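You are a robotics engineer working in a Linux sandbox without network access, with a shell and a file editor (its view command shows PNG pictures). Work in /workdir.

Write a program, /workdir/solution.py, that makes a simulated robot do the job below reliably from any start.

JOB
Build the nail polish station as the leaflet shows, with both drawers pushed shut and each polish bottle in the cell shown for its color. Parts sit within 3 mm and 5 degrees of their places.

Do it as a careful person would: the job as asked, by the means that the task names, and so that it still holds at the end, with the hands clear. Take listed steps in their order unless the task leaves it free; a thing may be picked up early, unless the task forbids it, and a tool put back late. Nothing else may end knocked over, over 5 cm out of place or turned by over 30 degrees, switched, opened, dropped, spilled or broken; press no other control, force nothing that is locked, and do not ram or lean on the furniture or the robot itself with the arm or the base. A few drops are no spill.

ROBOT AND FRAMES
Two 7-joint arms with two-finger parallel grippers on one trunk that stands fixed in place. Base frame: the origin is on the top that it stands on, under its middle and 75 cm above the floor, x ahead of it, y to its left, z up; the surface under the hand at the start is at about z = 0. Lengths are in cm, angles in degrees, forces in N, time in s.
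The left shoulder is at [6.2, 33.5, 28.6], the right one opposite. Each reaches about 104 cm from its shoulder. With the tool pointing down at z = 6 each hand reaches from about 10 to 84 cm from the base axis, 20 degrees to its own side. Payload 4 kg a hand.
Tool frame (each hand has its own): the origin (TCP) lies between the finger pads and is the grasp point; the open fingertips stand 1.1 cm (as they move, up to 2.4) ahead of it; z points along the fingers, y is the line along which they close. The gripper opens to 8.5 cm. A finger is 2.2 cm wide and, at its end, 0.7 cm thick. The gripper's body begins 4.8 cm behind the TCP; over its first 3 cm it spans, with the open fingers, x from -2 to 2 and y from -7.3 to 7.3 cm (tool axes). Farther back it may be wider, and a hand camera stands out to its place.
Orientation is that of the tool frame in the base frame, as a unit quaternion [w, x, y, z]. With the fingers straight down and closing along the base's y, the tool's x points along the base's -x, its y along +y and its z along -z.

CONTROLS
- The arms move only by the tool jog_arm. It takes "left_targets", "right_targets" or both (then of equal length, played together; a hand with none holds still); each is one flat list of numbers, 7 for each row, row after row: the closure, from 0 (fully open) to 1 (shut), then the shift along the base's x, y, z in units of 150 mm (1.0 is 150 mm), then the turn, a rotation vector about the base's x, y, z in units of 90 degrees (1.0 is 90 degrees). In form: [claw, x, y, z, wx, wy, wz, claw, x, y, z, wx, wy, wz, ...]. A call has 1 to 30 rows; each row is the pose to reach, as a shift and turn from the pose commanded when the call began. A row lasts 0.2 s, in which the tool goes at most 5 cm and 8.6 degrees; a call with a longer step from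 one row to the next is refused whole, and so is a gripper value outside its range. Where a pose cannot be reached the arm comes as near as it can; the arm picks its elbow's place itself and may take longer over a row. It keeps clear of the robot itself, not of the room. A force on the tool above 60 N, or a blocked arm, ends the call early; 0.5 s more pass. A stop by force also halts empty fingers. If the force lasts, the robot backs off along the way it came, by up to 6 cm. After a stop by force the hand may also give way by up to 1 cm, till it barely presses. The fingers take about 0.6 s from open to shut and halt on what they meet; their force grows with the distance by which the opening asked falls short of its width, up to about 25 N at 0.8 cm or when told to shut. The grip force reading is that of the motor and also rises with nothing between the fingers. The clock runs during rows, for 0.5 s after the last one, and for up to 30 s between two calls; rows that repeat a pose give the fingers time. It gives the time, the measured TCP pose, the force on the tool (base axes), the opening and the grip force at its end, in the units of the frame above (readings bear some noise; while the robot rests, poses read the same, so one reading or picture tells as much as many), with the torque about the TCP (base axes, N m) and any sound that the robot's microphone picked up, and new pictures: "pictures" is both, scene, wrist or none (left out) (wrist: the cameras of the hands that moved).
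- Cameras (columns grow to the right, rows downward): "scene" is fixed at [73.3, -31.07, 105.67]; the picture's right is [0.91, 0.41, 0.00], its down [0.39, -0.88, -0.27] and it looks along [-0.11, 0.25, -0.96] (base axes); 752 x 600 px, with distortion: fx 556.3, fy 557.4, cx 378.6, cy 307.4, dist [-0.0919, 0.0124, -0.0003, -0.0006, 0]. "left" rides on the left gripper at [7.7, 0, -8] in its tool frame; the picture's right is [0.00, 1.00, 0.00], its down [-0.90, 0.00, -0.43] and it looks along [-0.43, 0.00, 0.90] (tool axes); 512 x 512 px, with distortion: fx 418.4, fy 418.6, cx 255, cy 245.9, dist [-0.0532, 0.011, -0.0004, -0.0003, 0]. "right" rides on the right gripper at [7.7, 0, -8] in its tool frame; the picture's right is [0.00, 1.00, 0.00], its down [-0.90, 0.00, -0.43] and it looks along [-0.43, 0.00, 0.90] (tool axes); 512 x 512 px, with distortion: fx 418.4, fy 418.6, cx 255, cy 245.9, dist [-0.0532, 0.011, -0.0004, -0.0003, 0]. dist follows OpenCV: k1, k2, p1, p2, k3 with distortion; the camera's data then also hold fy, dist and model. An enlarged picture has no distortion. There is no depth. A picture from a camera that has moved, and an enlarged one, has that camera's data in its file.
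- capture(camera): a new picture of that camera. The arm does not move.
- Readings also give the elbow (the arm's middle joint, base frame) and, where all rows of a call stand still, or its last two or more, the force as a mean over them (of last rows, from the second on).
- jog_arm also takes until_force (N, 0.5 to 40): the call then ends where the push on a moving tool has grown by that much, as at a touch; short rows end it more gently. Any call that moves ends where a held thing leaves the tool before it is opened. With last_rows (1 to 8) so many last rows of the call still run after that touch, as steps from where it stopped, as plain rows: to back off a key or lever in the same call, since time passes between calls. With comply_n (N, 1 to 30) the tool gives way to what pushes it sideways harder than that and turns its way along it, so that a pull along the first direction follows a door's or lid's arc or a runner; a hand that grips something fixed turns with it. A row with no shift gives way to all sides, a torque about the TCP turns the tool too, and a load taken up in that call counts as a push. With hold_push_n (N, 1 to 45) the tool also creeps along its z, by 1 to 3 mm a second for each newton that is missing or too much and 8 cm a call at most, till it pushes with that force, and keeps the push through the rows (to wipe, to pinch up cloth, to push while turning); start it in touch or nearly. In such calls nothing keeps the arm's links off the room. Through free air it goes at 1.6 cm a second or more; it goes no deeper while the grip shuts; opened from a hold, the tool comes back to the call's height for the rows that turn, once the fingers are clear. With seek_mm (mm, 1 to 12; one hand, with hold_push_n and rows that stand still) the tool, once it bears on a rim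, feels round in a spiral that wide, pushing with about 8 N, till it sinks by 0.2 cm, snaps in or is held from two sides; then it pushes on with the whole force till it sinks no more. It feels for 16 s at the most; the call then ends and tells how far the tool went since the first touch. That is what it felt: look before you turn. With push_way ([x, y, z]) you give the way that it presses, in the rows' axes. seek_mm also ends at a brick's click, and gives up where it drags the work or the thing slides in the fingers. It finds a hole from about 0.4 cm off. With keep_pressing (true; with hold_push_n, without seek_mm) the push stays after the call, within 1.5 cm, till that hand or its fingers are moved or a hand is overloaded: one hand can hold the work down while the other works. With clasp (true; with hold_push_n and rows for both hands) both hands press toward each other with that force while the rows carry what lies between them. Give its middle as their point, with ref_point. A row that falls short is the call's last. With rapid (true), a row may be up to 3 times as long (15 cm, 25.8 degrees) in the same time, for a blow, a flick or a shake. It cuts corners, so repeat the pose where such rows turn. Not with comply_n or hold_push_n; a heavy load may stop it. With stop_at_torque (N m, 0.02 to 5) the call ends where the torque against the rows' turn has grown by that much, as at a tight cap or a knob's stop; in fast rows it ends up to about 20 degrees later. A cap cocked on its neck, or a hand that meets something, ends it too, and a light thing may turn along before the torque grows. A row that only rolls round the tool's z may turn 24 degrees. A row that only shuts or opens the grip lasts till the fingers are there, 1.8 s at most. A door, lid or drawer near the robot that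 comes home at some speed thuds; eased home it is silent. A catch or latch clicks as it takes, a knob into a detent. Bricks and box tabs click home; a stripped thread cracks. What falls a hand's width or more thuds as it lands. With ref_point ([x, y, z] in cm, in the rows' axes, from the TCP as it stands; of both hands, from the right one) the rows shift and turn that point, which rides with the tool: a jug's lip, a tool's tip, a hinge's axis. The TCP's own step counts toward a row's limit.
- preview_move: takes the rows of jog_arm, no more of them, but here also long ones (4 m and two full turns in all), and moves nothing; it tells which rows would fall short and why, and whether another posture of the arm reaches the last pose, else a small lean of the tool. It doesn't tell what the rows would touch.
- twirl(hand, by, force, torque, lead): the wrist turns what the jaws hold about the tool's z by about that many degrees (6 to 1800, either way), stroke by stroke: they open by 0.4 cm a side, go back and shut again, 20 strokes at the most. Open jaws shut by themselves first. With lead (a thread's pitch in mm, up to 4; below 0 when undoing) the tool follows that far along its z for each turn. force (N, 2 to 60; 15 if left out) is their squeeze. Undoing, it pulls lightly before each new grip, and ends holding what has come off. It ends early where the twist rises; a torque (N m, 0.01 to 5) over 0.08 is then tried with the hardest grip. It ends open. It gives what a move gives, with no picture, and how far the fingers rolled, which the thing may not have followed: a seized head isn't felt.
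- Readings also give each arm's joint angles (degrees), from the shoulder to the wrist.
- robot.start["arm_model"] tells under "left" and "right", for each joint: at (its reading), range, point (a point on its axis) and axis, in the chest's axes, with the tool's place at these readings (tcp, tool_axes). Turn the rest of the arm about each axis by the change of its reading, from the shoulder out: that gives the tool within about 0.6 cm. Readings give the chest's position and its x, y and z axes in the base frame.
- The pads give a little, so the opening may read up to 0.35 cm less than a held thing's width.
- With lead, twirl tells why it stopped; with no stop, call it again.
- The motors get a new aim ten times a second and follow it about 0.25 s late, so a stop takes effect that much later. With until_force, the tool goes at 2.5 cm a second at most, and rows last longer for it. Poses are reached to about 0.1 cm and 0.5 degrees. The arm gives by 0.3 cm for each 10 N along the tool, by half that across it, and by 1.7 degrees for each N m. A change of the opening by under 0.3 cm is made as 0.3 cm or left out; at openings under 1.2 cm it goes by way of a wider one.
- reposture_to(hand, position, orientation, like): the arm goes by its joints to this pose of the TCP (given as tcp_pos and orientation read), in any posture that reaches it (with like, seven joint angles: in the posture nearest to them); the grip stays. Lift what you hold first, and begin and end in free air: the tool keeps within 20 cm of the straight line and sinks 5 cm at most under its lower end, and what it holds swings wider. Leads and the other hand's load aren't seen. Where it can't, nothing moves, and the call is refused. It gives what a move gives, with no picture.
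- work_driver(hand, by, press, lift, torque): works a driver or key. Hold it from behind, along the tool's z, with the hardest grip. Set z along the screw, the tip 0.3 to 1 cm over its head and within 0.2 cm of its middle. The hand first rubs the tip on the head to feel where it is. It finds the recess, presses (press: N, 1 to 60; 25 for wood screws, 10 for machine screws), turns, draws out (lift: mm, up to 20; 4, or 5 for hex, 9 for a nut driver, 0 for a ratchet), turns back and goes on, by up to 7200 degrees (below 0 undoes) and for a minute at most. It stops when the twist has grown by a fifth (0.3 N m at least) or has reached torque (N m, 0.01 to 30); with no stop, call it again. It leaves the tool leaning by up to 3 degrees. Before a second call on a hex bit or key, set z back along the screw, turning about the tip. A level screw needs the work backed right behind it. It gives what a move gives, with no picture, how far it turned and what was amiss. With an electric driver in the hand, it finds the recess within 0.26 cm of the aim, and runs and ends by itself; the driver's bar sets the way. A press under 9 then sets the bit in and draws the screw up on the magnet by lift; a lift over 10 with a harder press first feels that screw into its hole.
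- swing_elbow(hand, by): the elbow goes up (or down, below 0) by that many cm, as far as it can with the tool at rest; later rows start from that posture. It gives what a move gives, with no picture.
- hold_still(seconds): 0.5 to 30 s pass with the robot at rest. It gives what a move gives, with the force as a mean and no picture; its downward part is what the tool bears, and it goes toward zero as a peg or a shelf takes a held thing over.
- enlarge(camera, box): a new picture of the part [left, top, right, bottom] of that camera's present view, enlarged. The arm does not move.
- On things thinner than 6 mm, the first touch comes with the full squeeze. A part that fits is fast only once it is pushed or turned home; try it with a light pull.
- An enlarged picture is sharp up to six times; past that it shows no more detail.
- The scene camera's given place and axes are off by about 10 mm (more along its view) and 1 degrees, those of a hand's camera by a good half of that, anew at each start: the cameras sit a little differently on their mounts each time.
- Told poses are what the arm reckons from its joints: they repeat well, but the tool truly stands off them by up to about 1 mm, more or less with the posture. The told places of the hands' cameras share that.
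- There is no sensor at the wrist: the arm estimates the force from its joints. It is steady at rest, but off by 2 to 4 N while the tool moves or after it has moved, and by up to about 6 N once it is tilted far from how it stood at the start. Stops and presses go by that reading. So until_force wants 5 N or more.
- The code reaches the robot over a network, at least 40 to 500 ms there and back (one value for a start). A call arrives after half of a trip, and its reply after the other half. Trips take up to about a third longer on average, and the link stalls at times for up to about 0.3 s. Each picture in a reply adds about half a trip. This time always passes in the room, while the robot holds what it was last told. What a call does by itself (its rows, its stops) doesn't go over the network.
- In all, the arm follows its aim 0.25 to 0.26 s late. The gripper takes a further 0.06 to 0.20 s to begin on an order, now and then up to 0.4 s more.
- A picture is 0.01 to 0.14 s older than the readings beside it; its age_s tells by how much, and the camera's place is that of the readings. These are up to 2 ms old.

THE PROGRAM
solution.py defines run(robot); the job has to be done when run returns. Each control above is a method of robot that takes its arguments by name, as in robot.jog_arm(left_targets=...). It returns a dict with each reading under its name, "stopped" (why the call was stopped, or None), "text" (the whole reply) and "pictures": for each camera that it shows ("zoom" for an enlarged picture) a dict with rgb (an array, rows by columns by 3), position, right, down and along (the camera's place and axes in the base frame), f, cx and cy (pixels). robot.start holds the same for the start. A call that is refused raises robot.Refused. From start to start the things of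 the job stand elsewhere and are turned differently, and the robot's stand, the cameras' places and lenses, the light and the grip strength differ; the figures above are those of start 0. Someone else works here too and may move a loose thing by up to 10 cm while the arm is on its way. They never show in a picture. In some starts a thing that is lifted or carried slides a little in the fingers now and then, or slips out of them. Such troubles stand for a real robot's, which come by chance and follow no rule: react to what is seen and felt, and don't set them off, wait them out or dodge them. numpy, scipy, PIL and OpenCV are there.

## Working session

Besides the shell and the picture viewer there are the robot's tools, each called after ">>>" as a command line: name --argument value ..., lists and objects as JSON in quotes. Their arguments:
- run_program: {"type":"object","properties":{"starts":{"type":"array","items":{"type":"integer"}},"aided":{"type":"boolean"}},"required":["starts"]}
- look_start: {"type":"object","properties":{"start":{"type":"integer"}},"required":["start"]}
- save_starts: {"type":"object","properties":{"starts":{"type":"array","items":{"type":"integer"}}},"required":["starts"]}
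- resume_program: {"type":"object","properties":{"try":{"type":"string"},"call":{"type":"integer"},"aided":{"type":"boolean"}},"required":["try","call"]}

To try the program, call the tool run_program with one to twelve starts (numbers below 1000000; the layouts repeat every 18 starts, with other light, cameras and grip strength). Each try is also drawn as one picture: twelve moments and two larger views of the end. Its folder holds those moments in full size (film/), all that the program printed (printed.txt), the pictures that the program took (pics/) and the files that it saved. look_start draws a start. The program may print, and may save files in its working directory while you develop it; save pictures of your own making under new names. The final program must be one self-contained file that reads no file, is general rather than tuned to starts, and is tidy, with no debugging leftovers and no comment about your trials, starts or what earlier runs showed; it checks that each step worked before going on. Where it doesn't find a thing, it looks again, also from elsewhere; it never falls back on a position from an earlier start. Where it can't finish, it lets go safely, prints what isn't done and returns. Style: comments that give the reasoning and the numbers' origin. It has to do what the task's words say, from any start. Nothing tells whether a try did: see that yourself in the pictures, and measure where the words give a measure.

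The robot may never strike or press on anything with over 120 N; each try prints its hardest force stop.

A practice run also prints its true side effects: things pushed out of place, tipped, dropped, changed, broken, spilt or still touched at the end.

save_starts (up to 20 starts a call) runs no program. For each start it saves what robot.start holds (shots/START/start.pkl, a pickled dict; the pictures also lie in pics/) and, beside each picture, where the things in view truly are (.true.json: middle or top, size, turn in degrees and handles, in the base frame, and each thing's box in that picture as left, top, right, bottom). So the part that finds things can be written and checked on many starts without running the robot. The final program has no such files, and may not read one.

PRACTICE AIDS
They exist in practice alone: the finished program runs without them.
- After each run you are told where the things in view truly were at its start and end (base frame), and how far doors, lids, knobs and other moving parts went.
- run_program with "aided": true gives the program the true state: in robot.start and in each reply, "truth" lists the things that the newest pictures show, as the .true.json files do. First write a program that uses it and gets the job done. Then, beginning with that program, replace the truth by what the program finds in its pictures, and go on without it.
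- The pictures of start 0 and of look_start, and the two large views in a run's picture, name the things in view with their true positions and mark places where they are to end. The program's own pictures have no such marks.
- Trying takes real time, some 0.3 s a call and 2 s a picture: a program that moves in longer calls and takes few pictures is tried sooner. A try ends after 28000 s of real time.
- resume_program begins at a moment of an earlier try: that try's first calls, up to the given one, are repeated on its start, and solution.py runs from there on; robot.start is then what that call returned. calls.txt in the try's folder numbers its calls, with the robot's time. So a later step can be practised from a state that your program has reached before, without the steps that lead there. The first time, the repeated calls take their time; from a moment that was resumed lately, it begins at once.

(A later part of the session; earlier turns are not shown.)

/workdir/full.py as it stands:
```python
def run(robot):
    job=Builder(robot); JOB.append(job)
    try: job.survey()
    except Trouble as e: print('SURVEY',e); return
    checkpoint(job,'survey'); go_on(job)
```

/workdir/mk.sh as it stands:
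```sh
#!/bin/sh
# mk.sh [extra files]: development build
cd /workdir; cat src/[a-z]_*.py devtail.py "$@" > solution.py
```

```bash
cd /workdir && cat src/j_handle.py
```

```text
# --------------------------------------------------------------------------
# Taking a thing, seeing how it sits in the fingers, and putting it down.
# --------------------------------------------------------------------------

TOUCH = 8.0             # N: twice the error of the force reading, and half of what slides a part in the grip
PADS = shift(0, 0, 1.4)     # the middle of the pads' contact, in the tool frame
SEATED = 0.2            # cm: half of the shallowest seat, the tray's, and over twice the cameras' error
# Near and wide searches, with their spacing: for a thing nudged on the table, and one that slid between the pads.
NUDGES = [(moves(x=(far, far / 7), y=(far, far / 7), rz=(3 * far, 0.9 * far)), far / 6) for far in (0.8, 2.0)]
SLIDES = [(moves(x=(far, far / 10), z=(far, far / 10), ry=(10 * far, 1.2 * far)), far / 8) for far in (0.7, 2.0)]
# If a part doesn't go in where the cameras say, they may be off by this much.
GUESSES = [shift(x, y) for x, y in ((0, 0), (0, 0), (0, 0), (0.1, 0), (-0.1, 0), (0, 0.1), (0, -0.1))]


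def placed(anchor, poses):
    """Poses given in an anchor's frame; without an anchor they are in the robot's already."""
    return anchor.pose @ poses if anchor else poses


def off_by(part, goal):
    """How far the farthest corner of the part is from where it belongs: sideways, and up or down."""
    spots = [(0, 0, 0), (0, 0, 4)] if part.shape is BOTTLE else box_points(part.shape.boxes, 100)
    miss = apply(part.pose, spots) - apply(goal, spots)
    return np.linalg.norm(miss[:, :2], axis=1).max(), max(miss[:, 2], key=abs)


def set_down_ways(poses):
    return np.array([[raised(pose, 5), raised(pose, 1.5), pose] for pose in poses]).reshape(-1, 3, 4, 4)


def is_plate(thing):
    return thing.shape.size[1] < 1


class Handler(Planner):
    """Moves things with one hand while the other one's camera watches."""

    def grasp(self, thing, anchor, ways):
        """Take hold of the thing so that it can go along one of the ways (in the anchor's frame)."""
        for _ in range(6):
            plan = self.plan(thing, placed(anchor, ways))
            if plan is None:
                raise NoGrip(thing, placed(anchor, ways))
            hand, grip = plan.hand, plan.grip
            TRACE('plan', thing, [], hand.name, to_vector(grip.tool), plan.way, plan.cost)  # DEV
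            # An elbow may stray from its planned place, hence twice the usual room.
            if self.body(self.other(hand)).from_body(plan.pick) < 2 * ARMS_APART:
                self.park(self.other(hand))
            hand.set_gap(grip.opening)
            self.travel(hand, backed(plan.start @ grip.tool, HOVER))
            if self.approach(plan, thing):
                break
        else:
            raise Trouble(f'the {thing.name} is never where it was last seen')
        hand.set_gap(0)
        TRACE('grip', thing, [], hand.gap, grip.width)  # DEV
        if abs(hand.gap - grip.width) > min(0.35, grip.width / 2):
            self.let_go(hand, grip.opening)
            raise Trouble(f'the fingers missed the {thing.name}')
        hand.origin = thing.holder, thing.seat
        thing.sit_in(None)
        hand.held, hand.grip, hand.slip = thing, grip, np.eye(4)
        hand.in_hand = inverse(grip.tool)
        return plan

    def approach(self, plan, thing):
        """Bring the open fingers round the thing, looking on the way. False if the plan no longer holds."""
        hand, grip = plan.hand, plan.grip
        if not self.table_unchanged():
            return False
        for back in (0,) if thing.holder else (HOVER / 3, 0):
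            if not self.refit(hand, thing):
                self.move(hand, backed(plan.start @ grip.tool, HOVER))
                self.locate(thing)
                return False
            thing.seat = thing.seat @ min(twins(thing.shape, np.eye(4)),
                                          key=lambda spin: apart(thing.pose @ spin, plan.start)[1])
            distance, angle = apart(thing.pose, plan.start)
            TRACE('approach', thing, [], distance, angle)  # DEV
            if distance > 0.8 or angle > 6:
                self.move(hand, backed(plan.start @ grip.tool, HOVER))
                return False
            target = thing.pose @ grip.tool
            if back or thing.holder:
                self.move(hand, backed(target, HOVER / 3), 1.5)
        if stopped := hand.line(target, 0.5, until_force=TOUCH):
            TRACE('bump', thing, [], stopped)  # DEV
            if apart(hand.tool, target)[0] > 0.5:
                self.move(hand, backed(hand.tool, HOVER))
                raise Trouble(f'the fingers met something on the way to the {thing.name}')
        return True

    def table_unchanged(self):
        """Someone else may move things. Check the loose ones, and find again those that are gone."""
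        view = self.picture()
        for thing in self.loose() + [self.base]:
            if thing.shape is BOTTLE:
                axis = apply(thing.pose, [(0, 0, z) for z in np.arange(1, 6.6, 0.5)])
                pixels = view.project(axis)
                screens = [(other.pose, other.shape.boxes) for other in self.standing(thing)] + view.blockers
                seen = view.inside(pixels, 1) & ~np.any([hidden(axis, view.pose[:3, 3], *screen, 0.5)
                                                         for screen in screens], axis=0)
                column, row = np.round(pixels[seen]).astype(int).T
                gone = seen.sum() > 8 and coloured(view, thing.name.split()[0])[row, column].mean() < 0.3
            else:
                share, count = support(view, thing, self.things, 0.4)
                gone = count > 120 and share < 0.5
            if gone:
                TRACE('gone', thing, [view])  # DEV
                self.locate(thing)
                return False
        return True

    def refit(self, hand, thing):
        """Fit a thing in the hand's picture. Returns whether it is there."""
        view = self.picture(hand)
        if thing.shape is BOTTLE and not thing.holder:
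            found = self.find_bottle(view, thing, within=7)
            TRACE('refit', thing, [view], found)  # DEV
            return found
        return self.settle([view], thing.holder or thing, 1.2) and support(view, thing, self.things, 0.15)[0] > 0.4

    def watch(self, plan, thing, way, unlike=None):
        """Put the other hand's camera where it will see the thing go along the way, if asked unlike a view."""
        outline = thing.shape.points[::12] if len(thing.shape.points) else box_points(thing.shape.boxes, 2)
        points = np.r_[apply(way[-2], outline), apply(raised(way[-2], 3), outline)]

        def merit(eye):
            sight = unit((points.mean(axis=0) - eye)[:2])
            if unlike:
                return -0.8 * abs(sight @ unit(unlike.pose[:2, 2]))
            if thing.shape in (TRAY, DRAWER):       # what these go into shows from the front only
                return 0.6 * sight @ way[-1][:2, 1]
            # The working hand's own camera looks along its pads, so the view across them adds most.
            return (0.8 if is_plate(thing) else 0.2) * abs(sight @ plan.place.tools[-1][:2, 1])

        watcher, busy = self.other(plan.hand), [self.body(plan.hand), plan.place]
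        if not self.go_and_see(watcher, self.viewpoints(watcher, points, (32, 45, 58), (26, 34), busy, merit, [thing])):
            self.park(watcher)

    def move(self, hand, target, pace=3.0):
        if stopped := hand.line(target, pace):
            raise Trouble(f'the {hand.name} arm was stopped: {stopped}')

    def carry(self, hand, pose, pace=1.5):
        """Move the held thing straight to a pose."""
        self.move(hand, pose @ inverse(hand.in_hand), pace)

    def side_view(self, hand, things):
        """A close picture of things by the hand: from the other hand, or failing that the scene camera."""
        watcher, points = self.other(hand), np.concatenate([thing.corners for thing in things])
        x, y, depth = apply(inverse(watcher.tool @ CAMERA), points.mean(axis=0))
        return self.close_up(watcher if depth < 45 and max(abs(x), abs(y)) < 0.5 * depth else None, points)

    def both_views(self, hand, things):
        return [self.picture(hand), self.side_view(hand, things)]

    def third_view(self, plan, anchor, way):
        """A picture from yet another side. One camera alone judges distance only to 2 mm or so."""
        part = plan.hand.held
        self.watch(plan, part, anchor.pose @ way, unlike=self.side_view(plan.hand, [part, anchor]))
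        view = self.side_view(plan.hand, [part, anchor])
        self.watch(plan, part, anchor.pose @ way)
        return view

    def fit_anchor(self, views, anchor):
        """Fit an anchor that may have been nudged. It also ties the other cameras to the first."""
        self.base.pose = levelled(self.base.pose, 0)
        anchor.believe(anchor.pose, (0.3, 0.3, 0.15, 0.3, 0.3, 1))
        track(views, anchor, NUDGES, self.things)

    def confirm(self, views, thing, least):
        """Raise Trouble unless that share of the thing's edges is where it should be, in each view that shows it."""
        shares, counts = np.array([support(view, thing, self.things, 0.08) for view in views]).T
        TRACE('confirm', thing, [], shares, counts)  # DEV
        if counts.max() < 15 or np.any(shares[counts >= min(counts.max(), 30)] < least):
            raise Trouble(f'the {thing.name} is not where it should show in the pictures')

    def measure(self, hand, anchor, more_views=()):
        """See where the held thing and the anchor truly are."""
        part, anchors = hand.held, [anchor] if anchor else []
        part.pose = hand.tool @ hand.in_hand
        views = [*self.both_views(hand, [part, *anchors]), *more_views]
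        if anchor:
            self.fit_anchor(views, anchor)
        # Between flat pads a thing can only slide and swivel; the rest is the cameras' error.
        wobble = 0.4 if is_plate(part) else 1.5
        pads = Thing('pads', Shape([]), hand.tool @ PADS @ hand.slip, (0.3, 0.06, 0.3, wobble, 3, wobble))
        part.sit_in(pads, inverse(hand.grip.tool @ PADS))
        track(views, pads, SLIDES, self.things)
        fit([(view, thing) for view in views for thing in (pads, *anchors)],
            [pads, *anchors, *(view.mount for view in views[1:])], self.things, (0.15, 0.1, 0.06))
        part.sit_in(None)
        slip = to_vector(inverse(hand.tool @ PADS) @ pads.pose)
        TRACE('measure', part, views, slip, to_vector(inverse(views[1].mount.prior) @ views[1].mount.pose), things=[part, *anchors])  # DEV
        self.confirm(views, part, 0.5)
        hand.slip = from_vector(slip * (1, 0, 1, 0, 1, 0))
        hand.in_hand = inverse(hand.tool) @ part.pose
        if anchor:
            self.confirm(views, anchor, 0.55)

    def let_go(self, hand, opening):
        hand.set_gap(opening)
        if hand.held:
            hand.held.pose, hand.held = hand.tool @ hand.in_hand, None
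        self.move(hand, backed(hand.tool, RETREAT), 1.0)

    def lower(self, hand, goal, extra=0.25, weave=0.0):
        """Lower the held thing onto the goal till it touches, if asked circling a little to ease a jam."""
        tool = goal @ inverse(hand.in_hand)
        above = max(hand.tool[2, 3] - tool[2, 3] - 0.15, 0)
        heights = np.linspace(above, -extra, 24 if weave else min(int(above / 0.3) + 3, 29))
        stopped = hand.glide([shift(weave * np.cos(0.8 * k), weave * np.sin(0.8 * k), height) @ tool
                              for k, height in enumerate(heights)] + [raised(tool, -extra)], until_force=TOUCH + 20 * weave)
        TRACE('lower', hand.held, [], weave, hand.tool[2, 3] - tool[2, 3], hand.reading('wrist_force'), stopped and stopped[:60])  # DEV

    def feed(self, hand, mouth, end):
        """Lead a held plate 4 mm into its slot or grooves: the corner at one end first, then the other.

        The fits leave 0.5 mm a side, no more than arm and cameras are off. With the plate aslant, each
        corner has only its sideways place to find, and weaving by 1.5 mm on the way down finds that.
        """
        length, weave = hand.held.shape.size[0], 0.15 * np.sin(np.arange(1, 25) * np.pi / 4)
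        corner = shift(end * length / 2)

        def tool(along, aside, height, rise, swing):
            """The leading corner shifted; the other one raised, and swung aside, about it."""
            return (mouth @ shift(end * along, aside, height) @ corner @ turn('z', np.degrees(swing / length))
                    @ turn('y', end * np.degrees(rise / length)) @ inverse(hand.in_hand @ corner))

        # The first corner comes in short of its end, and is then pushed up to it to make room for the second.
        first = [tool(-0.13, aside, height, 0.8, 0) for aside, height in zip(weave, np.linspace(0.15, -0.4, 24))]
        second = [tool(0.07, 0, -0.4, rise, swing) for swing, rise in zip(weave, np.linspace(0.6, 0, 24))]
        for poses in ([tool(-0.13, 0, 0.25, 0.8, 0)] * 3 + first, [tool(0.07, 0, -0.4, 0.7, 0)] * 3 + second):
            stopped = hand.glide(poses, until_force=1.5 * TOUCH)
            TRACE('feed', hand.held, [], end, to_vector(inverse(mouth) @ hand.tool @ hand.in_hand), hand.reading('wrist_force'), stopped and stopped[:20])  # DEV
            if stopped:
                break

    def bring(self, part, anchor, ways):
        """Fetch a part to the beginning of one of the ways. Returns the plan and that way."""
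        if self.hand_with(part):
            plan = self.plan(part, placed(anchor, ways))
            if plan is None:
                raise NoGrip(part, placed(anchor, ways))
        else:
            plan = self.grasp(part, anchor, ways)
            self.move(plan.hand, raised(plan.hand.tool, HOVER), 1.5)
        hand, way = plan.hand, ways[plan.way]
        self.travel(hand, placed(anchor, way[0]) @ inverse(hand.in_hand))
        self.watch(plan, part, placed(anchor, way))
        self.measure(hand, anchor)
        self.carry(hand, placed(anchor, way[0]))
        checkpoint(self, 'over ' + part.name)  # DEV
        return plan, way

    def insert(self, part, anchor, seat, depth, clear):
        """Put a part into its seat in the anchor, depth below the rim. It comes in clear cm over the seat."""
        ways = np.array([[raised(twin, clear), raised(twin, depth), twin] for twin in twins(part.shape, seat)])
        plan, way = self.bring(part, anchor, ways)
        hand, seat = plan.hand, way[-1]
        near_end = 1 if hand.grip.tool[0, 3] > 0 else -1
        for attempt, guess in enumerate(GUESSES):
            self.carry(hand, raised(anchor.pose @ seat, depth + 0.8), 0.8)
            # The tray hides the base from the camera of the hand that holds it.
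            self.measure(hand, anchor, [self.third_view(plan, anchor, way)] if part.shape is TRAY or attempt > 1 else [])
            goal = anchor.pose @ seat @ guess
            if is_plate(part):
                self.feed(hand, raised(goal, depth), near_end * (-1) ** attempt)
            else:
                self.carry(hand, raised(goal, depth + 0.4))
                self.lower(hand, goal)
            if self.sink(hand, anchor, seat, depth):
                self.let_go(hand, hand.grip.opening)
                return self.verify(hand, part, anchor, seat)
            self.move(hand, raised(hand.tool, max((anchor.pose @ seat - part.pose)[2, 3] + depth + 0.8, 0.5)), 0.5)
        raise Trouble(f'the {part.name} does not go in')

    def sink(self, hand, anchor, seat, depth):
        """If the held part has got past the rim, lower it the rest of the way. Returns whether it is down."""
        for weave in (0, 0.1, 0.2, None):
            self.measure(hand, anchor)
            aside, high = off_by(hand.held, anchor.pose @ seat)
            TRACE('home', hand.held, [], aside, high, to_vector(inverse(anchor.pose @ seat) @ hand.held.pose))  # DEV
            if weave is None or not SEATED < high < depth - 0.12:
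                return abs(high) <= SEATED and aside < 0.5
            self.lower(hand, anchor.pose @ seat, weave=weave)

    def verify(self, hand, part, anchor, seat):
        """See whether the part that was let go sits in its seat, and count it to the anchor if so."""
        part.sit_in(None, anchor.pose @ seat)
        views = self.both_views(hand, [part, anchor])
        self.fit_anchor(views, anchor)
        part.believe(anchor.pose @ seat, (0.2, 0.2, 0.3, 2, 2, 1))
        track(views, part, SLIDES, self.things)
        fit([(view, thing) for view in views for thing in (part, anchor)], [part, anchor, views[1].mount],
            self.things, (0.12, 0.08))
        aside, high = off_by(part, anchor.pose @ seat)
        TRACE('verify', part, views, aside, high, to_vector(inverse(anchor.pose @ seat) @ part.pose), things=[part, anchor])  # DEV
        self.confirm(views, anchor, 0.65)
        self.confirm(views, part, 0.72)
        if aside > 0.45 or abs(high) > 0.27:
            raise Trouble(f'the {part.name} does not sit in its place')
        part.sit_in(anchor, seat)

    def set_down(self, thing, poses):
        """Put a thing on the table or the mat, at one of the poses."""
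        plan, (_, above, pose) = self.bring(thing, None, set_down_ways(poses))
        hand = plan.hand
        self.carry(hand, above)
        self.measure(hand, None)
        self.lower(hand, pose, 0.5)
        self.let_go(hand, hand.grip.opening)
        if not self.refit(hand, thing):
            self.locate(thing)

    def put_back(self, hand):
        holder, seat = hand.origin
        if holder:
            self.insert(hand.held, holder, seat, 1.0, HOVER)
        else:
            self.set_down(hand.held, [seat])
```

```bash
cd /workdir && cat src/k_build.py; nproc
```

```text
# --------------------------------------------------------------------------
# The leaflet's steps.
# --------------------------------------------------------------------------

SLOT_FLOOR = 0.8
# The middle panel goes in first: the base can be dragged by it.
PANEL_SEATS = [shift(*SHORT_SLOTS[k], SLOT_FLOOR) @ turn('z', 90) for k in (1, 0, 2)]
TRAY_SEAT = shift(0, 0.6, 5.8)
DRAWER_SEATS = [shift(x, 0.26, BASE_TOP) for x in (-4.4, 4.4)]
CELLS = {colour: shift(x, y, WELL_FLOOR)
         for y, row in ((1.1, ('teal', 'blue', 'purple', 'pink')), (-3.1, ('red', 'orange', 'yellow', 'green')))
         for colour, x in zip(row, (-6.35, -2.1, 2.1, 6.35))}
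MIRROR_SEAT = shift(0, MIRROR_SLOT_Y, 1.5)


def drawn_out(seat, by):
    """A drawer drawn out, its front raised so that its back edge rides on the base and clears the tray."""
    return seat @ shift(0, 5 - by, 0) @ turn('x', -1.5) @ shift(0, -5, 0)


def is_shut(drawer):
    return drawer.seat[1, 3] == DRAWER_SEATS[0][1, 3]


def drawer_way(seat):
    """From over the tray's height down to the opening, and in till the hand nears the tray."""
    return np.array([[raised(drawn_out(seat, 11.3), 9.5), drawn_out(seat, 11.3), drawn_out(seat, 5.7)]])


class Builder(Handler):

    def steps(self):
        """The leaflet's steps in its order: what each is, and the function and arguments that do it."""
        base, tray, plates = self.base, self.tray, self.plates
        in_base, in_well = BASE_TOP - SLOT_FLOOR, TRAY_TOP - WELL_FLOOR
        # The last figure lifts each part over all that is in the station by then.
        for panel, seat in zip(plates, PANEL_SEATS):
            yield 'a short panel', self.insert, panel, base, seat, in_base, 6.5
            if seat is PANEL_SEATS[0]:
                yield 'room for the drawers', self.drag_base, panel
        yield 'the long panel', self.insert, plates[3], base, shift(0, LONG_SLOT_Y, SLOT_FLOOR), in_base, 6.5
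        yield 'the tray', self.insert, tray, base, TRAY_SEAT, 0.4, 4.5
        for _ in DRAWER_SEATS:
            yield 'a drawer', self.next_drawer
        yield 'the long divider', self.insert, plates[4], tray, shift(0, GROOVE_Y, WELL_FLOOR), in_well, 6.5
        for divider, x in zip(plates[5:], GROOVES_X):
            yield 'a short divider', self.insert, divider, tray, shift(x, GROOVE_Y, WELL_FLOOR) @ turn('z', 90), in_well, 6.5
        for colour, cell in CELLS.items():
            yield f'the {colour} bottle', self.insert, self.bottles[colour], tray, cell, in_well, 8.5
        yield 'the mirror', self.insert, plates[8], tray, MIRROR_SEAT, TRAY_TOP - MIRROR_SEAT[2, 3], 8.0

    def persist(self, step, *arguments):
        """Do a step. After a mishap, sort things out and try again."""
        mishap = None
        for _ in range(6):
            try:
                if isinstance(mishap, NoGrip):
                    self.make_room(mishap.thing, mishap.ways)
                elif mishap:
                    self.recover()
                return step(*arguments)
            except Trouble as trouble:
                print(trouble)
                TRACE('trouble', None, [self.picture()], str(trouble), things=[self.base])  # DEV
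                checkpoint(self, 'trouble')  # DEV
                mishap = trouble
        raise mishap

    def recover(self):
        """Get the hands clear, and find out anew where things are."""
        lost = []
        for hand in self.hands:
            if hand.held:
                hand.set_gap(0)
                if hand.gap < hand.grip.width - 0.25:
                    lost.append(hand.held)
                    hand.held.pose, hand.held = NOWHERE, None
            if hand.tool[2, 3] < 20:
                hand.line(raised(hand.tool, 8), 1.0)
        for thing in [self.base] + lost:
            self.locate(thing)

    def make_room(self, thing, ways):
        """Move aside what keeps the thing from being taken along the ways, or else the thing itself."""
        if hand := self.hand_with(thing):
            return self.put_back(hand)
        if thing.shape is not BOTTLE or lean_of(thing.pose) < 45:
            others = [other for other in self.loose() if other is not thing]
            if plan := self.plan(thing, ways, others):
                outline = np.concatenate([apply(pose, box_points(thing.shape.boxes, 0.8)) for pose in ways[plan.way]])
                thing = min(others, key=lambda other: min(plan.pick.from_things([other]), plan.place.from_things([other]),
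                                                          box_distance(outline, other.pose, other.shape.boxes).min()))
        if thing.shape in (BOTTLE, DRAWER, TRAY):
            self.put_aside(thing)

    def put_aside(self, thing):
        """Stand a thing in a free spot. A lying bottle may first have to be laid where that can be done."""
        spots = self.free_spots(thing)
        upright = [spot @ turn('z', spin) for spot in spots for spin in range(0, 360, 30)]
        try:
            return self.set_down(thing, upright)
        except NoGrip:
            if thing.shape is not BOTTLE or self.hand_with(thing):
                raise
        # Standing it up takes a hand that leans over its cap, and arms lean best away from their shoulders.
        now, poses = thing.pose, []
        for spot, hand in itertools.product(spots, self.hands):
            x, y, _ = hand.chain.shoulder - spot[:3, 3]
            thing.pose = spot @ lying(0, 0, 0, np.degrees(np.arctan2(y, x)))
            if len(poses) < 8 and self.plan(thing, set_down_ways(upright)):
                poses += [thing.pose, thing.pose @ turn('z', 180)]
        thing.pose = now
        if not poses:
            raise Trouble(f'there is no place to lay the {thing.name}')
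        self.set_down(thing, poses)

    def drag_base(self, panel):
        """If something stands where the drawers have to go in, drag the base by a panel to where nothing does."""
        def meets(pose, boxes, thing, margin):
            points = apply(thing.pose, box_points(thing.shape.boxes, 2))
            return box_distance(points, pose, boxes).min() < margin

        start, near = self.base.pose, [thing for thing in self.standing(self.base, panel)
                                       if np.linalg.norm(thing.middle - self.base.middle) < thing.radius + 35]
        stay = [thing for thing in near if thing not in self.plates[:4] and thing.shape not in (TRAY, DRAWER)]
        options = []
        for move in moves(x=(10, 2), y=(10, 2), rz=(45, 15)):
            distance, angle = apart(np.eye(4), move)
            options.append((distance + angle / 6, start @ move))
        best = (np.inf, start)
        for effort, pose in sorted(options, key=lambda option: option[0]):
            if effort >= best[0]:
                break
            # Moving a bottle away counts as much as a long drag.
            cost = effort + sum(12 if thing.shape is BOTTLE else np.inf for thing in stay if meets(pose, LANES, thing, 0.2))
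            if cost < best[0] and (effort == 0 or self.within_table(pose[:3, 3]) > 8 and not any(
                    meets(step, BASE.boxes, thing, 1.0) for step in between(start, pose, 2)[1:] for thing in near)):
                best = (cost, pose)
        TRACE('drag', panel, [], best[0], to_vector(inverse(start) @ best[1]))  # DEV
        if apart(start, best[1])[0] + apart(start, best[1])[1] < 1:
            return
        seat = panel.seat
        ways = np.array([[pose @ twin for pose in between(start, best[1], 4)] for twin in twins(panel.shape, seat)])
        plan = self.grasp(panel, None, ways)
        self.watch(plan, panel, ways[plan.way])
        stopped = plan.hand.line(ways[plan.way, -1] @ plan.grip.tool, 0.6, until_force=20)
        TRACE('dragged', panel, [], plan.hand.reading('wrist_force'), stopped)  # DEV
        self.let_go(plan.hand, plan.grip.opening)
        seat = plan.hand.origin[1]
        self.base.pose = levelled(panel.pose @ inverse(seat), 0)
        panel.sit_in(self.base, seat)
        self.verify(plan.hand, panel, self.base, seat)
        if stopped:
            raise Trouble('the base met something as it was dragged')

    def next_drawer(self):
        """Put in whichever drawer is easiest, into whichever opening is free, and push it shut."""
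        seated = [drawer for drawer in self.drawers if drawer.holder]
        if all(is_shut(drawer) for drawer in seated):
            seats = [seat for seat in DRAWER_SEATS if all(drawer.seat[0, 3] * seat[0, 3] < 0 for drawer in seated)]
            drawers = [drawer for drawer in self.drawers if self.hand_with(drawer)] or \
                      [drawer for drawer in self.drawers if not drawer.holder]

            def cost(pair):
                plan = self.plan(pair[0], self.base.pose @ drawer_way(pair[1]))
                return plan.cost if plan else np.inf
            self.slide_in(*min(itertools.product(drawers, seats), key=cost))
        self.push_shut(next(drawer for drawer in self.drawers if drawer.holder and not is_shut(drawer)))

    def slide_in(self, drawer, seat):
        """Set a drawer into its opening, far enough for it to rest there."""
        plan, way = self.bring(drawer, self.base, drawer_way(seat))
        hand, (_, before, within) = plan.hand, way
        self.carry(hand, raised(self.base.pose @ before, 0.5))
        for attempt, aside in enumerate((0, 0, 0.15, -0.15, 0.3, -0.3)):      # the opening leaves 0.1 a side
            self.measure(hand, self.base, [self.third_view(plan, self.base, way)] if attempt == 1 else [])
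            # Aimed a hair low, its back edge is sure to lie on the base.
            self.carry(hand, self.base.pose @ shift(aside, 0, -0.08) @ before)
            entered = shift(aside, 0, -0.08) @ drawn_out(seat, 8.3)      # 1.3 cm in between the panels
            stopped = hand.line(self.base.pose @ entered @ inverse(hand.in_hand), 0.3, until_force=TOUCH)
            self.measure(hand, self.base)
            miss = to_vector(inverse(self.base.pose @ entered) @ drawer.pose)
            TRACE('enter', drawer, [], miss, hand.reading('wrist_force'), stopped)  # DEV
            if miss[1] > -0.6:
                break
            self.carry(hand, raised(self.base.pose @ before, 0.3), 0.5)
        else:
            raise Trouble('the drawer does not go in')
        stopped = hand.nudge(unit(self.base.pose[:3, 1]) * (within[1, 3] - entered[1, 3] - miss[1]), 0.3, until_force=TOUCH)
        self.measure(hand, self.base)
        out = (inverse(self.base.pose @ seat) @ drawer.pose)[1, 3]
        TRACE('within', drawer, [], to_vector(inverse(self.base.pose @ within) @ drawer.pose), hand.reading('wrist_force'), stopped)  # DEV
        self.let_go(hand, hand.grip.opening)
        drawer.sit_in(self.base, seat @ shift(0, out))

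    def push_shut(self, drawer):
        """Push on a drawer's knob with the edge of the shut fingers."""
        seat = min(DRAWER_SEATS, key=lambda seat: apart(seat, drawer.seat)[0])
        out = (inverse(seat) @ drawer.seat)[1, 3]
        # The hand is wider than the fingers, so it leans out to keep off the tray.
        pushes = [backed(shift(0, -6.5, 1.5) @ turn('z', -90) @ turn('y', lean) @ shift(1.1) @ turn('z', flip) @ DOWN,
                         fingertip(0)) for lean in (10, 20, 30) for flip in (0, 180)]
        stages = [shift(0, out - 1.2, 7), shift(0, out - 1.2), shift(0, 0.35)]
        runs = np.array([[seat @ stage @ push for stage in stages] for push in pushes])
        options = []
        for hand in self.hands:
            joints, costs = self.postures(hand, self.base.pose @ runs)
            costs += np.abs(joints[:, 0] - hand.joints).max(axis=1) / 200
            cost, index, _ = self.roomiest(hand, self.base.pose @ runs, joints, costs, 0.0, self.standing(drawer), np.inf)
            options.append((cost, index, hand))
        cost, index, hand = min(options, key=lambda option: option[0])
        TRACE('push', drawer, [], cost, index, hand.name)  # DEV
        if index is None:
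            raise Trouble('no hand can get at the knob of the drawer')
        above, behind, shut = runs[index]
        hand.set_gap(0)
        self.travel(hand, self.base.pose @ above)
        self.move(hand, self.base.pose @ behind, 1.5)
        # Aimed well past shut, the push ends by touch. Much more force than that would shove the station.
        stopped = hand.line(self.base.pose @ shift(0, 0.5) @ shut, 0.5, until_force=TOUCH)
        reached = hand.tool @ inverse(pushes[index])    # the drawer is at least this far in
        TRACE('pushed', drawer, [], to_vector(inverse(self.base.pose @ shut) @ hand.tool), hand.reading('wrist_force'), stopped)  # DEV
        self.move(hand, self.base.pose @ seat @ shift(0, -3, 3) @ pushes[index], 1.5)
        hand.set_gap(FULL_GAP)
        drawer.seat = seat @ shift(0, -0.01)
        views = self.both_views(hand, [self.base])
        self.fit_anchor(views, self.base)
        # Measured against the station as it stands now, since a drawer that jams takes the station along.
        out = (inverse(self.base.pose @ seat) @ reached)[1, 3]
        TRACE('shut', drawer, views, out, brass(views[0], self.base.pose @ seat), things=[self.base])  # DEV
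        if out < -0.45 or brass(views[0], self.base.pose @ seat) < 0.2:
            drawer.seat = seat @ shift(0, min(out, 0) - 1)
            raise Trouble('the drawer is not shut yet')
        drawer.seat = seat


2
```

```bash
cd /workdir && ./mk.sh full.py && python -c "import ast;ast.parse(open('solution.py').read())" && cp -r src src_026
```

```text
(no output)
```

>>> run_program --starts '[1,2,3,4,5,6,7,8]'

```text
start 1: the program ran to its end; ended at 1285 s after 645 calls; force stops 0; side effects: none; picture: runs/026_start1/film.png
truly, at the start (base frame, cm): station base middle [48.9, -4.7, 0.9], turned 70.0 degrees; short panel middle [81.2, -29.1, 3.1], turned 135.0 degrees; short panel middle [75.5, -23.5, 3.1], turned 135.0 degrees; short panel middle [69.9, -17.8, 3.1], turned 135.0 degrees; long panel middle [68.2, -27.9, 3.1], turned 135.0 degrees; bamboo tray middle [24.7, 8.1, 2.8], turned 137.0 degrees; small drawer middle [38.4, 13.9, 2.7], turned 137.0 degrees; small drawer middle [29.6, 22.1, 2.7], turned 137.0 degrees; long divider middle [65.4, -30.8, 1.9], turned 135.0 degrees; short divider middle [78.3, -26.3, 1.9], turned 135.0 degrees; short divider middle [72.7, -20.6, 1.9], turned 135.0 degrees; short divider middle [67.0, -15.0, 1.9], turned 135.0 degrees; polish bottle middle [78.6, -13.3, 4.8], turned 135.0 degrees; polish bottle middle [36.4, 32.6, 4.4], turned -125.0 degrees; polish bottle middle [46.2, 20.0, 4.4], turned -32.0 degrees; polish bottle middle [81.4, -35.0, 3.6], turned 139.0 degrees
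truly, at the end (base frame, cm): station base middle [47.6, -4.2, 0.9], turned 70.0 degrees; short panel middle [44.5, -12.4, 3.5], turned 70.0 degrees; long panel middle [42.3, -2.3, 3.5], turned -110.0 degrees; bamboo tray middle [47.0, -3.9, 7.8], turned 70.0 degrees; small drawer middle [46.5, -8.5, 3.7], turned 70.0 degrees; small drawer middle [49.4, -0.2, 3.7], turned 70.0 degrees; long divider middle [47.9, -4.2, 8.3], turned 71.0 degrees; short divider middle [49.3, -0.2, 8.3], turned -110.0 degrees; short divider middle [47.9, -4.3, 8.3], turned 70.0 degrees; short divider middle [46.5, -8.2, 8.3], turned 70.0 degrees; polish bottle middle [78.6, -13.3, 4.8], turned 135.0 degrees; polish bottle middle [36.4, 32.6, 4.4], turned -125.0 degrees; polish bottle middle [46.2, 20.0, 4.4], turned -32.0 degrees; polish bottle middle [81.4, -35.0, 3.6], turned 139.0 degrees; polish bottle middle [43.8, -9.5, 10.4], turned -121.0 degrees; polish bottle middle [45.2, -5.4, 10.4], turned -75.0 degrees
the base is not where it should show in the pictures
the base is not where it should show in the pictures
the base is not where it should show in the pictures
no grip on the teal bottle suits both where it is and where it goes
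no grip on the purple bottle suits both where it is and where it goes
no grip on the purple bottle suits both where it is and where it goes
no grip on the purple bottle suits both where it is and where it goes
no grip on the purple bottle suits both where it is and where it goes
no grip on the purple bottle suits both where it is and where it goes
no grip on the purple bottle suits both where it is and where it goes
FAILED 14 the purple bottle
real 1791 cpu 292

start 2: the program ran to its end; ended at 675 s after 391 calls; force stops 0; side effects: none; picture: runs/026_start2/film.png
truly, at the start (base frame, cm): station base middle [54.3, -3.4, 0.9], turned -165.0 degrees; short panel middle [81.2, -29.1, 3.1], turned 135.0 degrees; short panel middle [75.5, -23.5, 3.1], turned 135.0 degrees; short panel middle [69.9, -17.8, 3.1], turned 135.0 degrees; long panel middle [68.2, -27.9, 3.1], turned 135.0 degrees; bamboo tray middle [18.2, 11.5, 2.8], turned -29.0 degrees; small drawer middle [38.7, 13.2, 2.7], turned 135.0 degrees; small drawer middle [30.2, 21.7, 2.7], turned 135.0 degrees; long divider middle [65.4, -30.8, 1.9], turned 135.0 degrees; short divider middle [78.3, -26.3, 1.9], turned 135.0 degrees; short divider middle [72.7, -20.6, 1.9], turned 135.0 degrees; short divider middle [67.0, -15.0, 1.9], turned 135.0 degrees; polish bottle middle [78.6, -13.3, 4.8], turned 135.0 degrees; polish bottle middle [20.6, 31.2, 1.7], turned 44.0 degrees; polish bottle middle [47.4, 22.5, 4.4], turned 113.0 degrees; polish bottle middle [86.8, -30.1, 3.6], turned 148.0 degrees
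truly, at the end (base frame, cm): station base middle [54.3, -3.4, 0.9], turned -165.0 degrees; short panel middle [62.8, -1.3, 3.5], turned -165.0 degrees; bamboo tray middle [54.4, -4.1, 7.8], turned -165.0 degrees; small drawer middle [58.5, -1.8, 3.7], turned -165.0 degrees; small drawer middle [49.9, -4.2, 3.7], turned -165.0 degrees; long divider middle [54.2, -3.2, 8.3], turned -165.0 degrees; short divider middle [78.4, -26.3, 1.9], turned 135.0 degrees; short divider middle [72.7, -20.3, 1.4], turned 69.0 degrees; short divider middle [58.3, -2.0, 8.3], turned -165.0 degrees; polish bottle middle [78.6, -13.3, 4.8], turned 135.0 degrees; polish bottle middle [20.6, 31.2, 1.7], turned 44.0 degrees; polish bottle middle [47.4, 22.5, 4.4], turned 113.0 degrees; polish bottle middle [86.8, -30.1, 3.6], turned 148.0 degrees; polish bottle middle [39.0, 28.1, 4.4], turned -89.0 degrees; polish bottle middle [74.4, -9.1, 4.8], turned 135.0 degrees; polish bottle middle [35.0, 3.6, 4.4], turned 74.0 degrees
the right arm was stopped: stopped in row 5 (right hand): the held thing left the tool; the commanded pose is now the measured one
the right arm was stopped: stopped in row 6 (right hand): the held thing left the tool; the commanded pose is now the measured one
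no grip on the short divider suits both where it is and where it goes
no grip on the short divider suits both where it is and where it goes
no grip on the short divider suits both where it is and where it goes
no grip on the short divider suits both where it is and where it goes
no grip on the short divider suits both where it is and where it goes
FAILED 10 a short divider
real 825 cpu 98

start 3: the program ran to its end; ended at 366 s after 194 calls; force stops 0; side effects: none; picture: runs/026_start3/film.png
truly, at the start (base frame, cm): station base middle [56.3, 2.7, 0.9], turned -71.0 degrees; short panel middle [81.2, -29.1, 3.1], turned 135.0 degrees; short panel middle [75.5, -23.5, 3.1], turned 135.0 degrees; short panel middle [69.9, -17.8, 3.1], turned 135.0 degrees; long panel middle [68.2, -27.9, 3.1], turned 135.0 degrees; bamboo tray middle [19.0, 6.2, 2.8], turned -138.0 degrees; small drawer middle [38.7, 13.2, 2.7], turned 135.0 degrees; small drawer middle [30.2, 21.7, 2.7], turned 135.0 degrees; long divider middle [65.4, -30.8, 1.9], turned 135.0 degrees; short divider middle [78.3, -26.3, 1.9], turned 135.0 degrees; short divider middle [72.7, -20.6, 1.9], turned 135.0 degrees; short divider middle [67.0, -15.0, 1.9], turned 135.0 degrees; polish bottle middle [79.8, -12.7, 4.8], turned -165.0 degrees; polish bottle middle [22.7, 33.2, 1.7], turned -143.0 degrees; polish bottle middle [43.5, 22.3, 4.4], turned 135.0 degrees; polish bottle middle [91.5, -25.2, 3.6], turned -129.0 degrees
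truly, at the end (base frame, cm): station base middle [56.3, 2.7, 0.9], turned -70.0 degrees; short panel middle [56.5, 2.7, 3.5], turned 110.0 degrees; short panel middle [53.5, 11.0, 3.5], turned 109.0 degrees; short panel middle [70.2, -18.1, 3.5], turned 135.0 degrees; long panel middle [68.2, -27.9, 3.1], turned 135.0 degrees; bamboo tray middle [19.0, 6.2, 2.8], turned -138.0 degrees; small drawer middle [38.7, 13.2, 2.7], turned 135.0 degrees; small drawer middle [30.2, 21.7, 2.7], turned 135.0 degrees; long divider middle [65.4, -30.8, 1.9], turned 135.0 degrees; short divider middle [78.3, -26.3, 1.9], turned 135.0 degrees; short divider middle [72.7, -20.6, 1.9], turned 135.0 degrees; short divider middle [67.0, -15.0, 1.9], turned 135.0 degrees; polish bottle middle [79.8, -12.7, 4.8], turned -165.0 degrees; polish bottle middle [22.7, 33.2, 1.7], turned -143.0 degrees; polish bottle middle [43.5, 22.3, 4.4], turned 135.0 degrees; polish bottle middle [91.5, -25.2, 3.6], turned -129.0 degrees
the right arm was stopped: stopped in row 6 (right hand): the held thing left the tool; the commanded pose is now the measured one
the fingers missed the short panel
the fingers missed the short panel
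the fingers missed the short panel
the fingers missed the short panel
the fingers missed the short panel
the fingers missed the short panel
FAILED 3 a short panel
real 294 cpu 43

start 4: the program ran to its end; ended at 1331 s after 746 calls; force stops 0; side effects: none; picture: runs/026_start4/film.png
truly, at the start (base frame, cm): station base middle [48.8, -5.1, 0.9], turned 25.0 degrees; short panel middle [81.2, -29.1, 3.1], turned 135.0 degrees; short panel middle [75.5, -23.5, 3.1], turned 135.0 degrees; short panel middle [69.9, -17.8, 3.1], turned 135.0 degrees; long panel middle [68.2, -27.9, 3.1], turned 135.0 degrees; bamboo tray middle [14.7, 7.8, 2.8], turned -47.0 degrees; small drawer middle [35.3, 11.8, 2.7], turned -101.0 degrees; small drawer middle [24.4, 27.9, 2.5], turned -142.0 degrees; long divider middle [65.4, -30.8, 1.9], turned 135.0 degrees; short divider middle [78.3, -26.3, 1.9], turned 135.0 degrees; short divider middle [72.7, -20.6, 1.9], turned 135.0 degrees; short divider middle [67.0, -15.0, 1.9], turned 135.0 degrees; polish bottle middle [76.7, -9.8, 4.8], turned -130.0 degrees; polish bottle middle [32.2, 32.6, 4.4], turned -41.0 degrees; polish bottle middle [45.4, 23.9, 4.4], turned -152.0 degrees; polish bottle middle [83.7, -34.2, 3.6], turned 99.0 degrees
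truly, at the end (base frame, cm): station base middle [47.6, -2.2, 0.9], turned 39.0 degrees; short panel middle [54.4, 3.4, 3.5], turned -141.0 degrees; long panel middle [44.2, 2.1, 3.5], turned 39.0 degrees; bamboo tray middle [47.4, -1.7, 7.8], turned 39.0 degrees; small drawer middle [44.5, -5.4, 3.7], turned 39.0 degrees; small drawer middle [51.3, 0.2, 3.7], turned 39.0 degrees; long divider middle [48.0, -2.4, 8.3], turned 39.0 degrees; short divider middle [51.3, 0.3, 8.3], turned -141.0 degrees; short divider middle [48.0, -2.4, 8.3], turned -141.0 degrees; short divider middle [44.7, -5.1, 8.3], turned -141.0 degrees; polish bottle middle [44.4, -8.0, 10.4], turned -75.0 degrees; polish bottle middle [47.7, -5.4, 10.4], turned 28.0 degrees; polish bottle middle [50.9, -2.7, 10.4], turned -144.0 degrees; polish bottle middle [54.3, -0.1, 10.4], turned 19.0 degrees; polish bottle middle [41.7, -4.7, 10.4], turned -172.0 degrees; polish bottle middle [45.1, -2.2, 10.4], turned -1.0 degrees
the base is not where it should show in the pictures
the base is not where it should show in the pictures
the tray is not where it should show in the pictures
no grip on the blue bottle suits both where it is and where it goes
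DONE
real 1910 cpu 219

start 5: the program ran to its end; ended at 129 s after 42 calls; force stops 0; side effects: none; picture: runs/026_start5/film.png
truly, at the start (base frame, cm): station base middle [47.6, -3.5, 0.9], turned 91.0 degrees; short panel middle [51.8, -43.0, 3.1], turned 90.0 degrees; short panel middle [51.8, -35.0, 3.1], turned 90.0 degrees; short panel middle [51.8, -27.0, 3.1], turned 90.0 degrees; long panel middle [43.5, -33.0, 3.1], turned 90.0 degrees; bamboo tray middle [35.7, 32.4, 2.8], turned -102.0 degrees; small drawer middle [51.7, 17.0, 2.7], turned 90.0 degrees; small drawer middle [51.7, 29.0, 2.7], turned 90.0 degrees; long divider middle [39.5, -33.0, 1.9], turned 90.0 degrees; short divider middle [51.8, -39.0, 1.9], turned 90.0 degrees; short divider middle [51.8, -31.0, 1.9], turned 90.0 degrees; short divider middle [51.8, -23.0, 1.9], turned 90.0 degrees; polish bottle middle [61.2, -30.0, 4.8], turned 90.0 degrees; polish bottle middle [64.2, 32.6, 4.4], turned 94.0 degrees; polish bottle middle [59.0, 39.1, 3.6], turned 140.0 degrees; polish bottle middle [61.2, -42.0, 4.8], turned 90.0 degrees
truly, at the end (base frame, cm): station base middle [47.6, -3.5, 0.9], turned 91.0 degrees; short panel middle [51.8, -43.0, 3.1], turned 90.0 degrees; short panel middle [51.8, -35.0, 3.1], turned 90.0 degrees; short panel middle [51.8, -27.0, 3.1], turned 90.0 degrees; long panel middle [43.5, -33.0, 3.1], turned 90.0 degrees; bamboo tray middle [35.7, 32.4, 2.8], turned -102.0 degrees; small drawer middle [51.7, 17.0, 2.7], turned 90.0 degrees; small drawer middle [51.7, 29.0, 2.7], turned 90.0 degrees; long divider middle [39.5, -33.0, 1.9], turned 90.0 degrees; short divider middle [51.8, -39.0, 1.9], turned 90.0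 degrees; short divider middle [51.8, -31.0, 1.9], turned 90.0 degrees; short divider middle [51.8, -23.0, 1.9], turned 90.0 degrees; polish bottle middle [61.2, -30.0, 4.8], turned 90.0 degrees; polish bottle middle [64.2, 32.6, 4.4], turned 94.0 degrees; polish bottle middle [59.0, 39.1, 3.6], turned 140.0 degrees; polish bottle middle [61.2, -42.0, 4.8], turned 90.0 degrees
SURVEY the left camera gets no clear view of the base

start 6: the program ran to its end; ended at 626 s after 299 calls; force stops 0; side effects: small drawer is still touched; picture: runs/026_start6/film.png
truly, at the start (base frame, cm): station base middle [46.6, -1.2, 0.9], turned 35.0 degrees; short panel middle [74.1, -22.1, 3.1], turned 135.0 degrees; short panel middle [68.4, -16.4, 3.1], turned 135.0 degrees; short panel middle [62.8, -10.7, 3.1], turned 135.0 degrees; long panel middle [61.2, -20.9, 3.1], turned 135.0 degrees; bamboo tray middle [17.8, 15.0, 2.8], turned 135.0 degrees; small drawer middle [31.6, 20.3, 2.7], turned 135.0 degrees; small drawer middle [25.0, 30.5, 2.7], turned 126.0 degrees; long divider middle [58.3, -23.7, 1.9], turned 135.0 degrees; short divider middle [71.3, -19.2, 1.9], turned 135.0 degrees; short divider middle [65.6, -13.6, 1.9], turned 135.0 degrees; short divider middle [60.0, -7.9, 1.9], turned 135.0 degrees; polish bottle middle [71.6, -6.2, 4.8], turned 135.0 degrees; polish bottle middle [15.2, 32.7, 3.6], turned -27.0 degrees; polish bottle middle [39.7, 29.3, 4.4], turned 91.0 degrees; polish bottle middle [87.8, -21.4, 1.7], turned 43.0 degrees
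truly, at the end (base frame, cm): station base middle [43.1, 3.9, 0.9], turned 35.0 degrees; short panel middle [50.2, 9.1, 3.5], turned -145.0 degrees; short panel middle [35.8, -1.0, 3.5], turned -145.0 degrees; short panel middle [43.0, 4.1, 3.5], turned -145.0 degrees; bamboo tray middle [42.7, 4.5, 7.8], turned 35.0 degrees; small drawer middle [31.6, 20.3, 2.7], turned 135.0 degrees; small drawer middle [46.1, -8.0, 13.1], turned 34.0 degrees; long divider middle [58.3, -23.7, 1.9], turned 135.0 degrees; short divider middle [71.3, -19.2, 1.9], turned 135.0 degrees; short divider middle [65.6, -13.6, 1.9], turned 135.0 degrees; short divider middle [60.0, -7.9, 1.9], turned 135.0 degrees; polish bottle middle [71.6, -6.2, 4.8], turned 135.0 degrees; polish bottle middle [15.2, 32.7, 3.6], turned -27.0 degrees; polish bottle middle [39.7, 29.3, 4.4], turned 91.0 degrees; polish bottle middle [87.8, -21.4, 1.7], turned 43.0 degrees; polish bottle middle [28.1, 41.0, 4.4], turned 113.0 degrees
the base is not where it should show in the pictures
the base is not where it should show in the pictures
the base is not where it should show in the pictures
the base is not where it should show in the pictures
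the base is not where it should show in the pictures
the base is not where it should show in the pictures
the base is not where it should show in the pictures
FAILED 6 a drawer
real 701 cpu 71

start 7: the program ran to its end; ended at 593 s after 288 calls; force stops 0; side effects: small drawer is still touched; picture: runs/026_start7/film.png
truly, at the start (base frame, cm): station base middle [57.8, -0.5, 0.9], turned -152.0 degrees; short panel middle [81.2, -29.1, 3.1], turned 135.0 degrees; short panel middle [75.5, -23.5, 3.1], turned 135.0 degrees; short panel middle [69.9, -17.8, 3.1], turned 135.0 degrees; long panel middle [68.2, -27.9, 3.1], turned 135.0 degrees; bamboo tray middle [24.9, 7.9, 2.8], turned 135.0 degrees; small drawer middle [38.7, 13.2, 2.7], turned 135.0 degrees; small drawer middle [26.5, 25.6, 2.7], turned 132.0 degrees; long divider middle [65.4, -30.8, 1.9], turned 135.0 degrees; short divider middle [78.3, -26.3, 1.9], turned 135.0 degrees; short divider middle [72.7, -20.6, 1.9], turned 135.0 degrees; short divider middle [67.0, -15.0, 1.9], turned 135.0 degrees; polish bottle middle [78.6, -13.3, 4.8], turned 135.0 degrees; polish bottle middle [27.8, 37.8, 1.7], turned 51.0 degrees; polish bottle middle [43.5, 22.3, 4.4], turned 135.0 degrees; polish bottle middle [88.8, -28.6, 3.6], turned -168.0 degrees
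truly, at the end (base frame, cm): station base middle [58.3, -1.6, 0.9], turned -152.0 degrees; short panel middle [50.6, -5.9, 3.5], turned -152.0 degrees; short panel middle [58.4, -1.7, 3.5], turned -152.0 degrees; bamboo tray middle [58.7, -2.1, 7.8], turned -152.0 degrees; small drawer middle [56.6, 11.0, 13.2], turned -152.0 degrees; small drawer middle [26.5, 25.6, 2.7], turned 132.0 degrees; long divider middle [65.4, -30.8, 1.9], turned 135.0 degrees; short divider middle [78.3, -26.3, 1.9], turned 135.0 degrees; short divider middle [72.7, -20.6, 1.9], turned 135.0 degrees; short divider middle [67.0, -15.0, 1.9], turned 135.0 degrees; polish bottle middle [78.6, -13.3, 4.8], turned 135.0 degrees; polish bottle middle [27.8, 37.8, 1.7], turned 51.0 degrees; polish bottle middle [43.5, 22.3, 4.4], turned 135.0 degrees; polish bottle middle [88.8, -28.6, 3.6], turned -168.0 degrees; polish bottle middle [39.2, 26.5, 4.4], turned 135.0 degrees; polish bottle middle [74.4, -9.0, 4.8], turned 135.0 degrees
the base is not where it should show in the pictures
the base is not where it should show in the pictures
the base is not where it should show in the pictures
the base is not where it should show in the pictures
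the base is not where it should show in the pictures
the base is not where it should show in the pictures
FAILED 6 a drawer
real 657 cpu 67

start 8: the program ran to its end; ended at 1590 s after 828 calls; force stops 0; side effects: none; picture: runs/026_start8/film.png
truly, at the start (base frame, cm): station base middle [47.3, -4.5, 0.9], turned -37.0 degrees; short panel middle [51.8, -43.0, 3.1], turned 90.0 degrees; short panel middle [51.8, -35.0, 3.1], turned 90.0 degrees; short panel middle [51.8, -27.0, 3.1], turned 90.0 degrees; long panel middle [43.5, -33.0, 3.1], turned 90.0 degrees; bamboo tray middle [36.4, 30.5, 2.8], turned -90.0 degrees; small drawer middle [51.4, 16.5, 2.7], turned 89.0 degrees; small drawer middle [51.5, 28.5, 2.7], turned 89.0 degrees; long divider middle [39.5, -33.0, 1.9], turned 90.0 degrees; short divider middle [51.8, -39.0, 1.9], turned 90.0 degrees; short divider middle [51.8, -31.0, 1.9], turned 90.0 degrees; short divider middle [51.8, -23.0, 1.9], turned 90.0 degrees; polish bottle middle [61.2, -30.0, 4.8], turned 90.0 degrees; polish bottle middle [61.4, 31.4, 4.4], turned 89.0 degrees; polish bottle middle [49.6, 39.3, 3.6], turned -178.0 degrees; polish bottle middle [48.9, -52.5, 1.7], turned -180.0 degrees
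truly, at the end (base frame, cm): station base middle [47.3, -4.5, 0.9], turned -37.0 degrees; short panel middle [47.4, -4.5, 3.5], turned 143.0 degrees; long panel middle [50.7, -0.1, 3.5], turned 143.0 degrees; bamboo tray middle [47.8, -4.2, 7.8], turned -37.0 degrees; small drawer middle [50.6, -7.6, 3.7], turned -37.0 degrees; small drawer middle [43.5, -2.3, 3.7], turned -37.0 degrees; long divider middle [47.2, -4.9, 8.3], turned 143.0 degrees; short divider middle [50.6, -7.5, 8.3], turned 143.0 degrees; short divider middle [47.2, -4.9, 8.3], turned 143.0 degrees; short divider middle [43.8, -2.4, 8.3], turned 143.0 degrees; polish bottle middle [40.8, -2.8, 10.4], turned 128.0 degrees; polish bottle middle [44.2, -5.4, 10.4], turned 53.0 degrees; polish bottle middle [47.6, -7.9, 10.4], turned 130.0 degrees; polish bottle middle [51.0, -10.4, 10.4], turned 72.0 degrees; polish bottle middle [43.4, 0.5, 10.4], turned 37.0 degrees; polish bottle middle [46.8, -2.0, 10.4], turned -98.0 degrees
the base is not where it should show in the pictures
the base is not where it should show in the pictures
the base is not where it should show in the pictures
the tray is not where it should show in the pictures
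the tray is not where it should show in the pictures
the tray is not where it should show in the pictures
DONE
real 2409 cpu 225
```

```bash
cd /workdir/runs && grep -n -E "confirm base|trouble" 026_start7/trace.txt | tail -22 | cut -c1-170; echo; cat 026_start5/trace.txt | cut -c1-260; ls 026_start7/tr | tail -20 | tr '\n' ' '
```

```text
163:163 c188 t349 confirm base [0 0.91] [0 255]
167:167 c197 t364 confirm base [0 0.97 0.91] [0 153 193]
171:171 c201 t368 confirm base [0 1] [0 124]
174:174 c205 t374 confirm base [0 0.98] [0 124]
185:185 c222 t402 confirm base [0 0.42] [0 525]
186:186 c223 t402 trouble  the base is not where it should show in the pictures
187:187 c223 t402 CK  trouble
191:191 c235 t440 confirm base [0 0.44] [0 531]
192:192 c236 t440 trouble  the base is not where it should show in the pictures
193:193 c236 t440 CK  trouble
197:197 c248 t478 confirm base [0 0.43] [3 524]
198:198 c249 t478 trouble  the base is not where it should show in the pictures
199:199 c249 t478 CK  trouble
203:203 c261 t516 confirm base [0 0.44] [3 526]
204:204 c262 t516 trouble  the base is not where it should show in the pictures
205:205 c262 t516 CK  trouble
209:209 c274 t554 confirm base [0 0.42] [3 527]
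210:210 c275 t554 trouble  the base is not where it should show in the pictures
211:211 c275 t554 CK  trouble
215:215 c287 t591 confirm base [0 0.43] [3 530]
216:216 c288 t591 trouble  the base is not where it should show in the pictures
217:217 c288 t591 CK  trouble

1 c6 t19 settle base 0.0 0
2 c8 t19 settle base 1.0 644
3 c18 t53 calibrate base [0.1 0.68 -0.77 2.27 1.02 -0.84] [47.63 -3.45 -0.37 -0.37 0.22 92.37] [0.01 0.01 0.01 0.12 0.07 0.2] [0.44 0.83 0.93 0.68 0.25 0.22 0.35 0.35]
4 c20 t61 settle base 1.0 644
5 c29 t86 calibrate base [-0.09 0.38 -0.85 1.78 1.33 -0.54] [47.66 -3.42 -0.35 -0.78 0.69 92.03] [0.01 0 0.01 0.14 0.07 0.22] [0.44 0.96 0.92 0.62 0.24 0.26 0.36 0.24]
6 c31 t94 settle base 1.0 644
7 c40 t119 calibrate base [0.12 0.68 -0.78 2.26 0.97 -0.68] [47.63 -3.45 -0.35 -0.25 0.27 92.17] [0.01 0 0.01 0.12 0.07 0.2] [0.45 0.84 0.89 0.67 0.22 0.25 0.34 0.35]
8 c42 t128 settle base 1.0 644
173_verify.jpg 178_settle.jpg 180_settle.jpg 183_measure.jpg 186_trouble.jpg 188_settle.jpg 189_measure.jpg 192_trouble.jpg 194_settle.jpg 195_measure.jpg 198_trouble.jpg 200_settle.jpg 201_measure.jpg 204_trouble.jpg 206_settle.jpg 207_measure.jpg 210_trouble.jpg 212_settle.jpg 213_measure.jpg 216_trouble.jpg 
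```

View /workdir/runs/026_start7/tr/183_measure.jpg

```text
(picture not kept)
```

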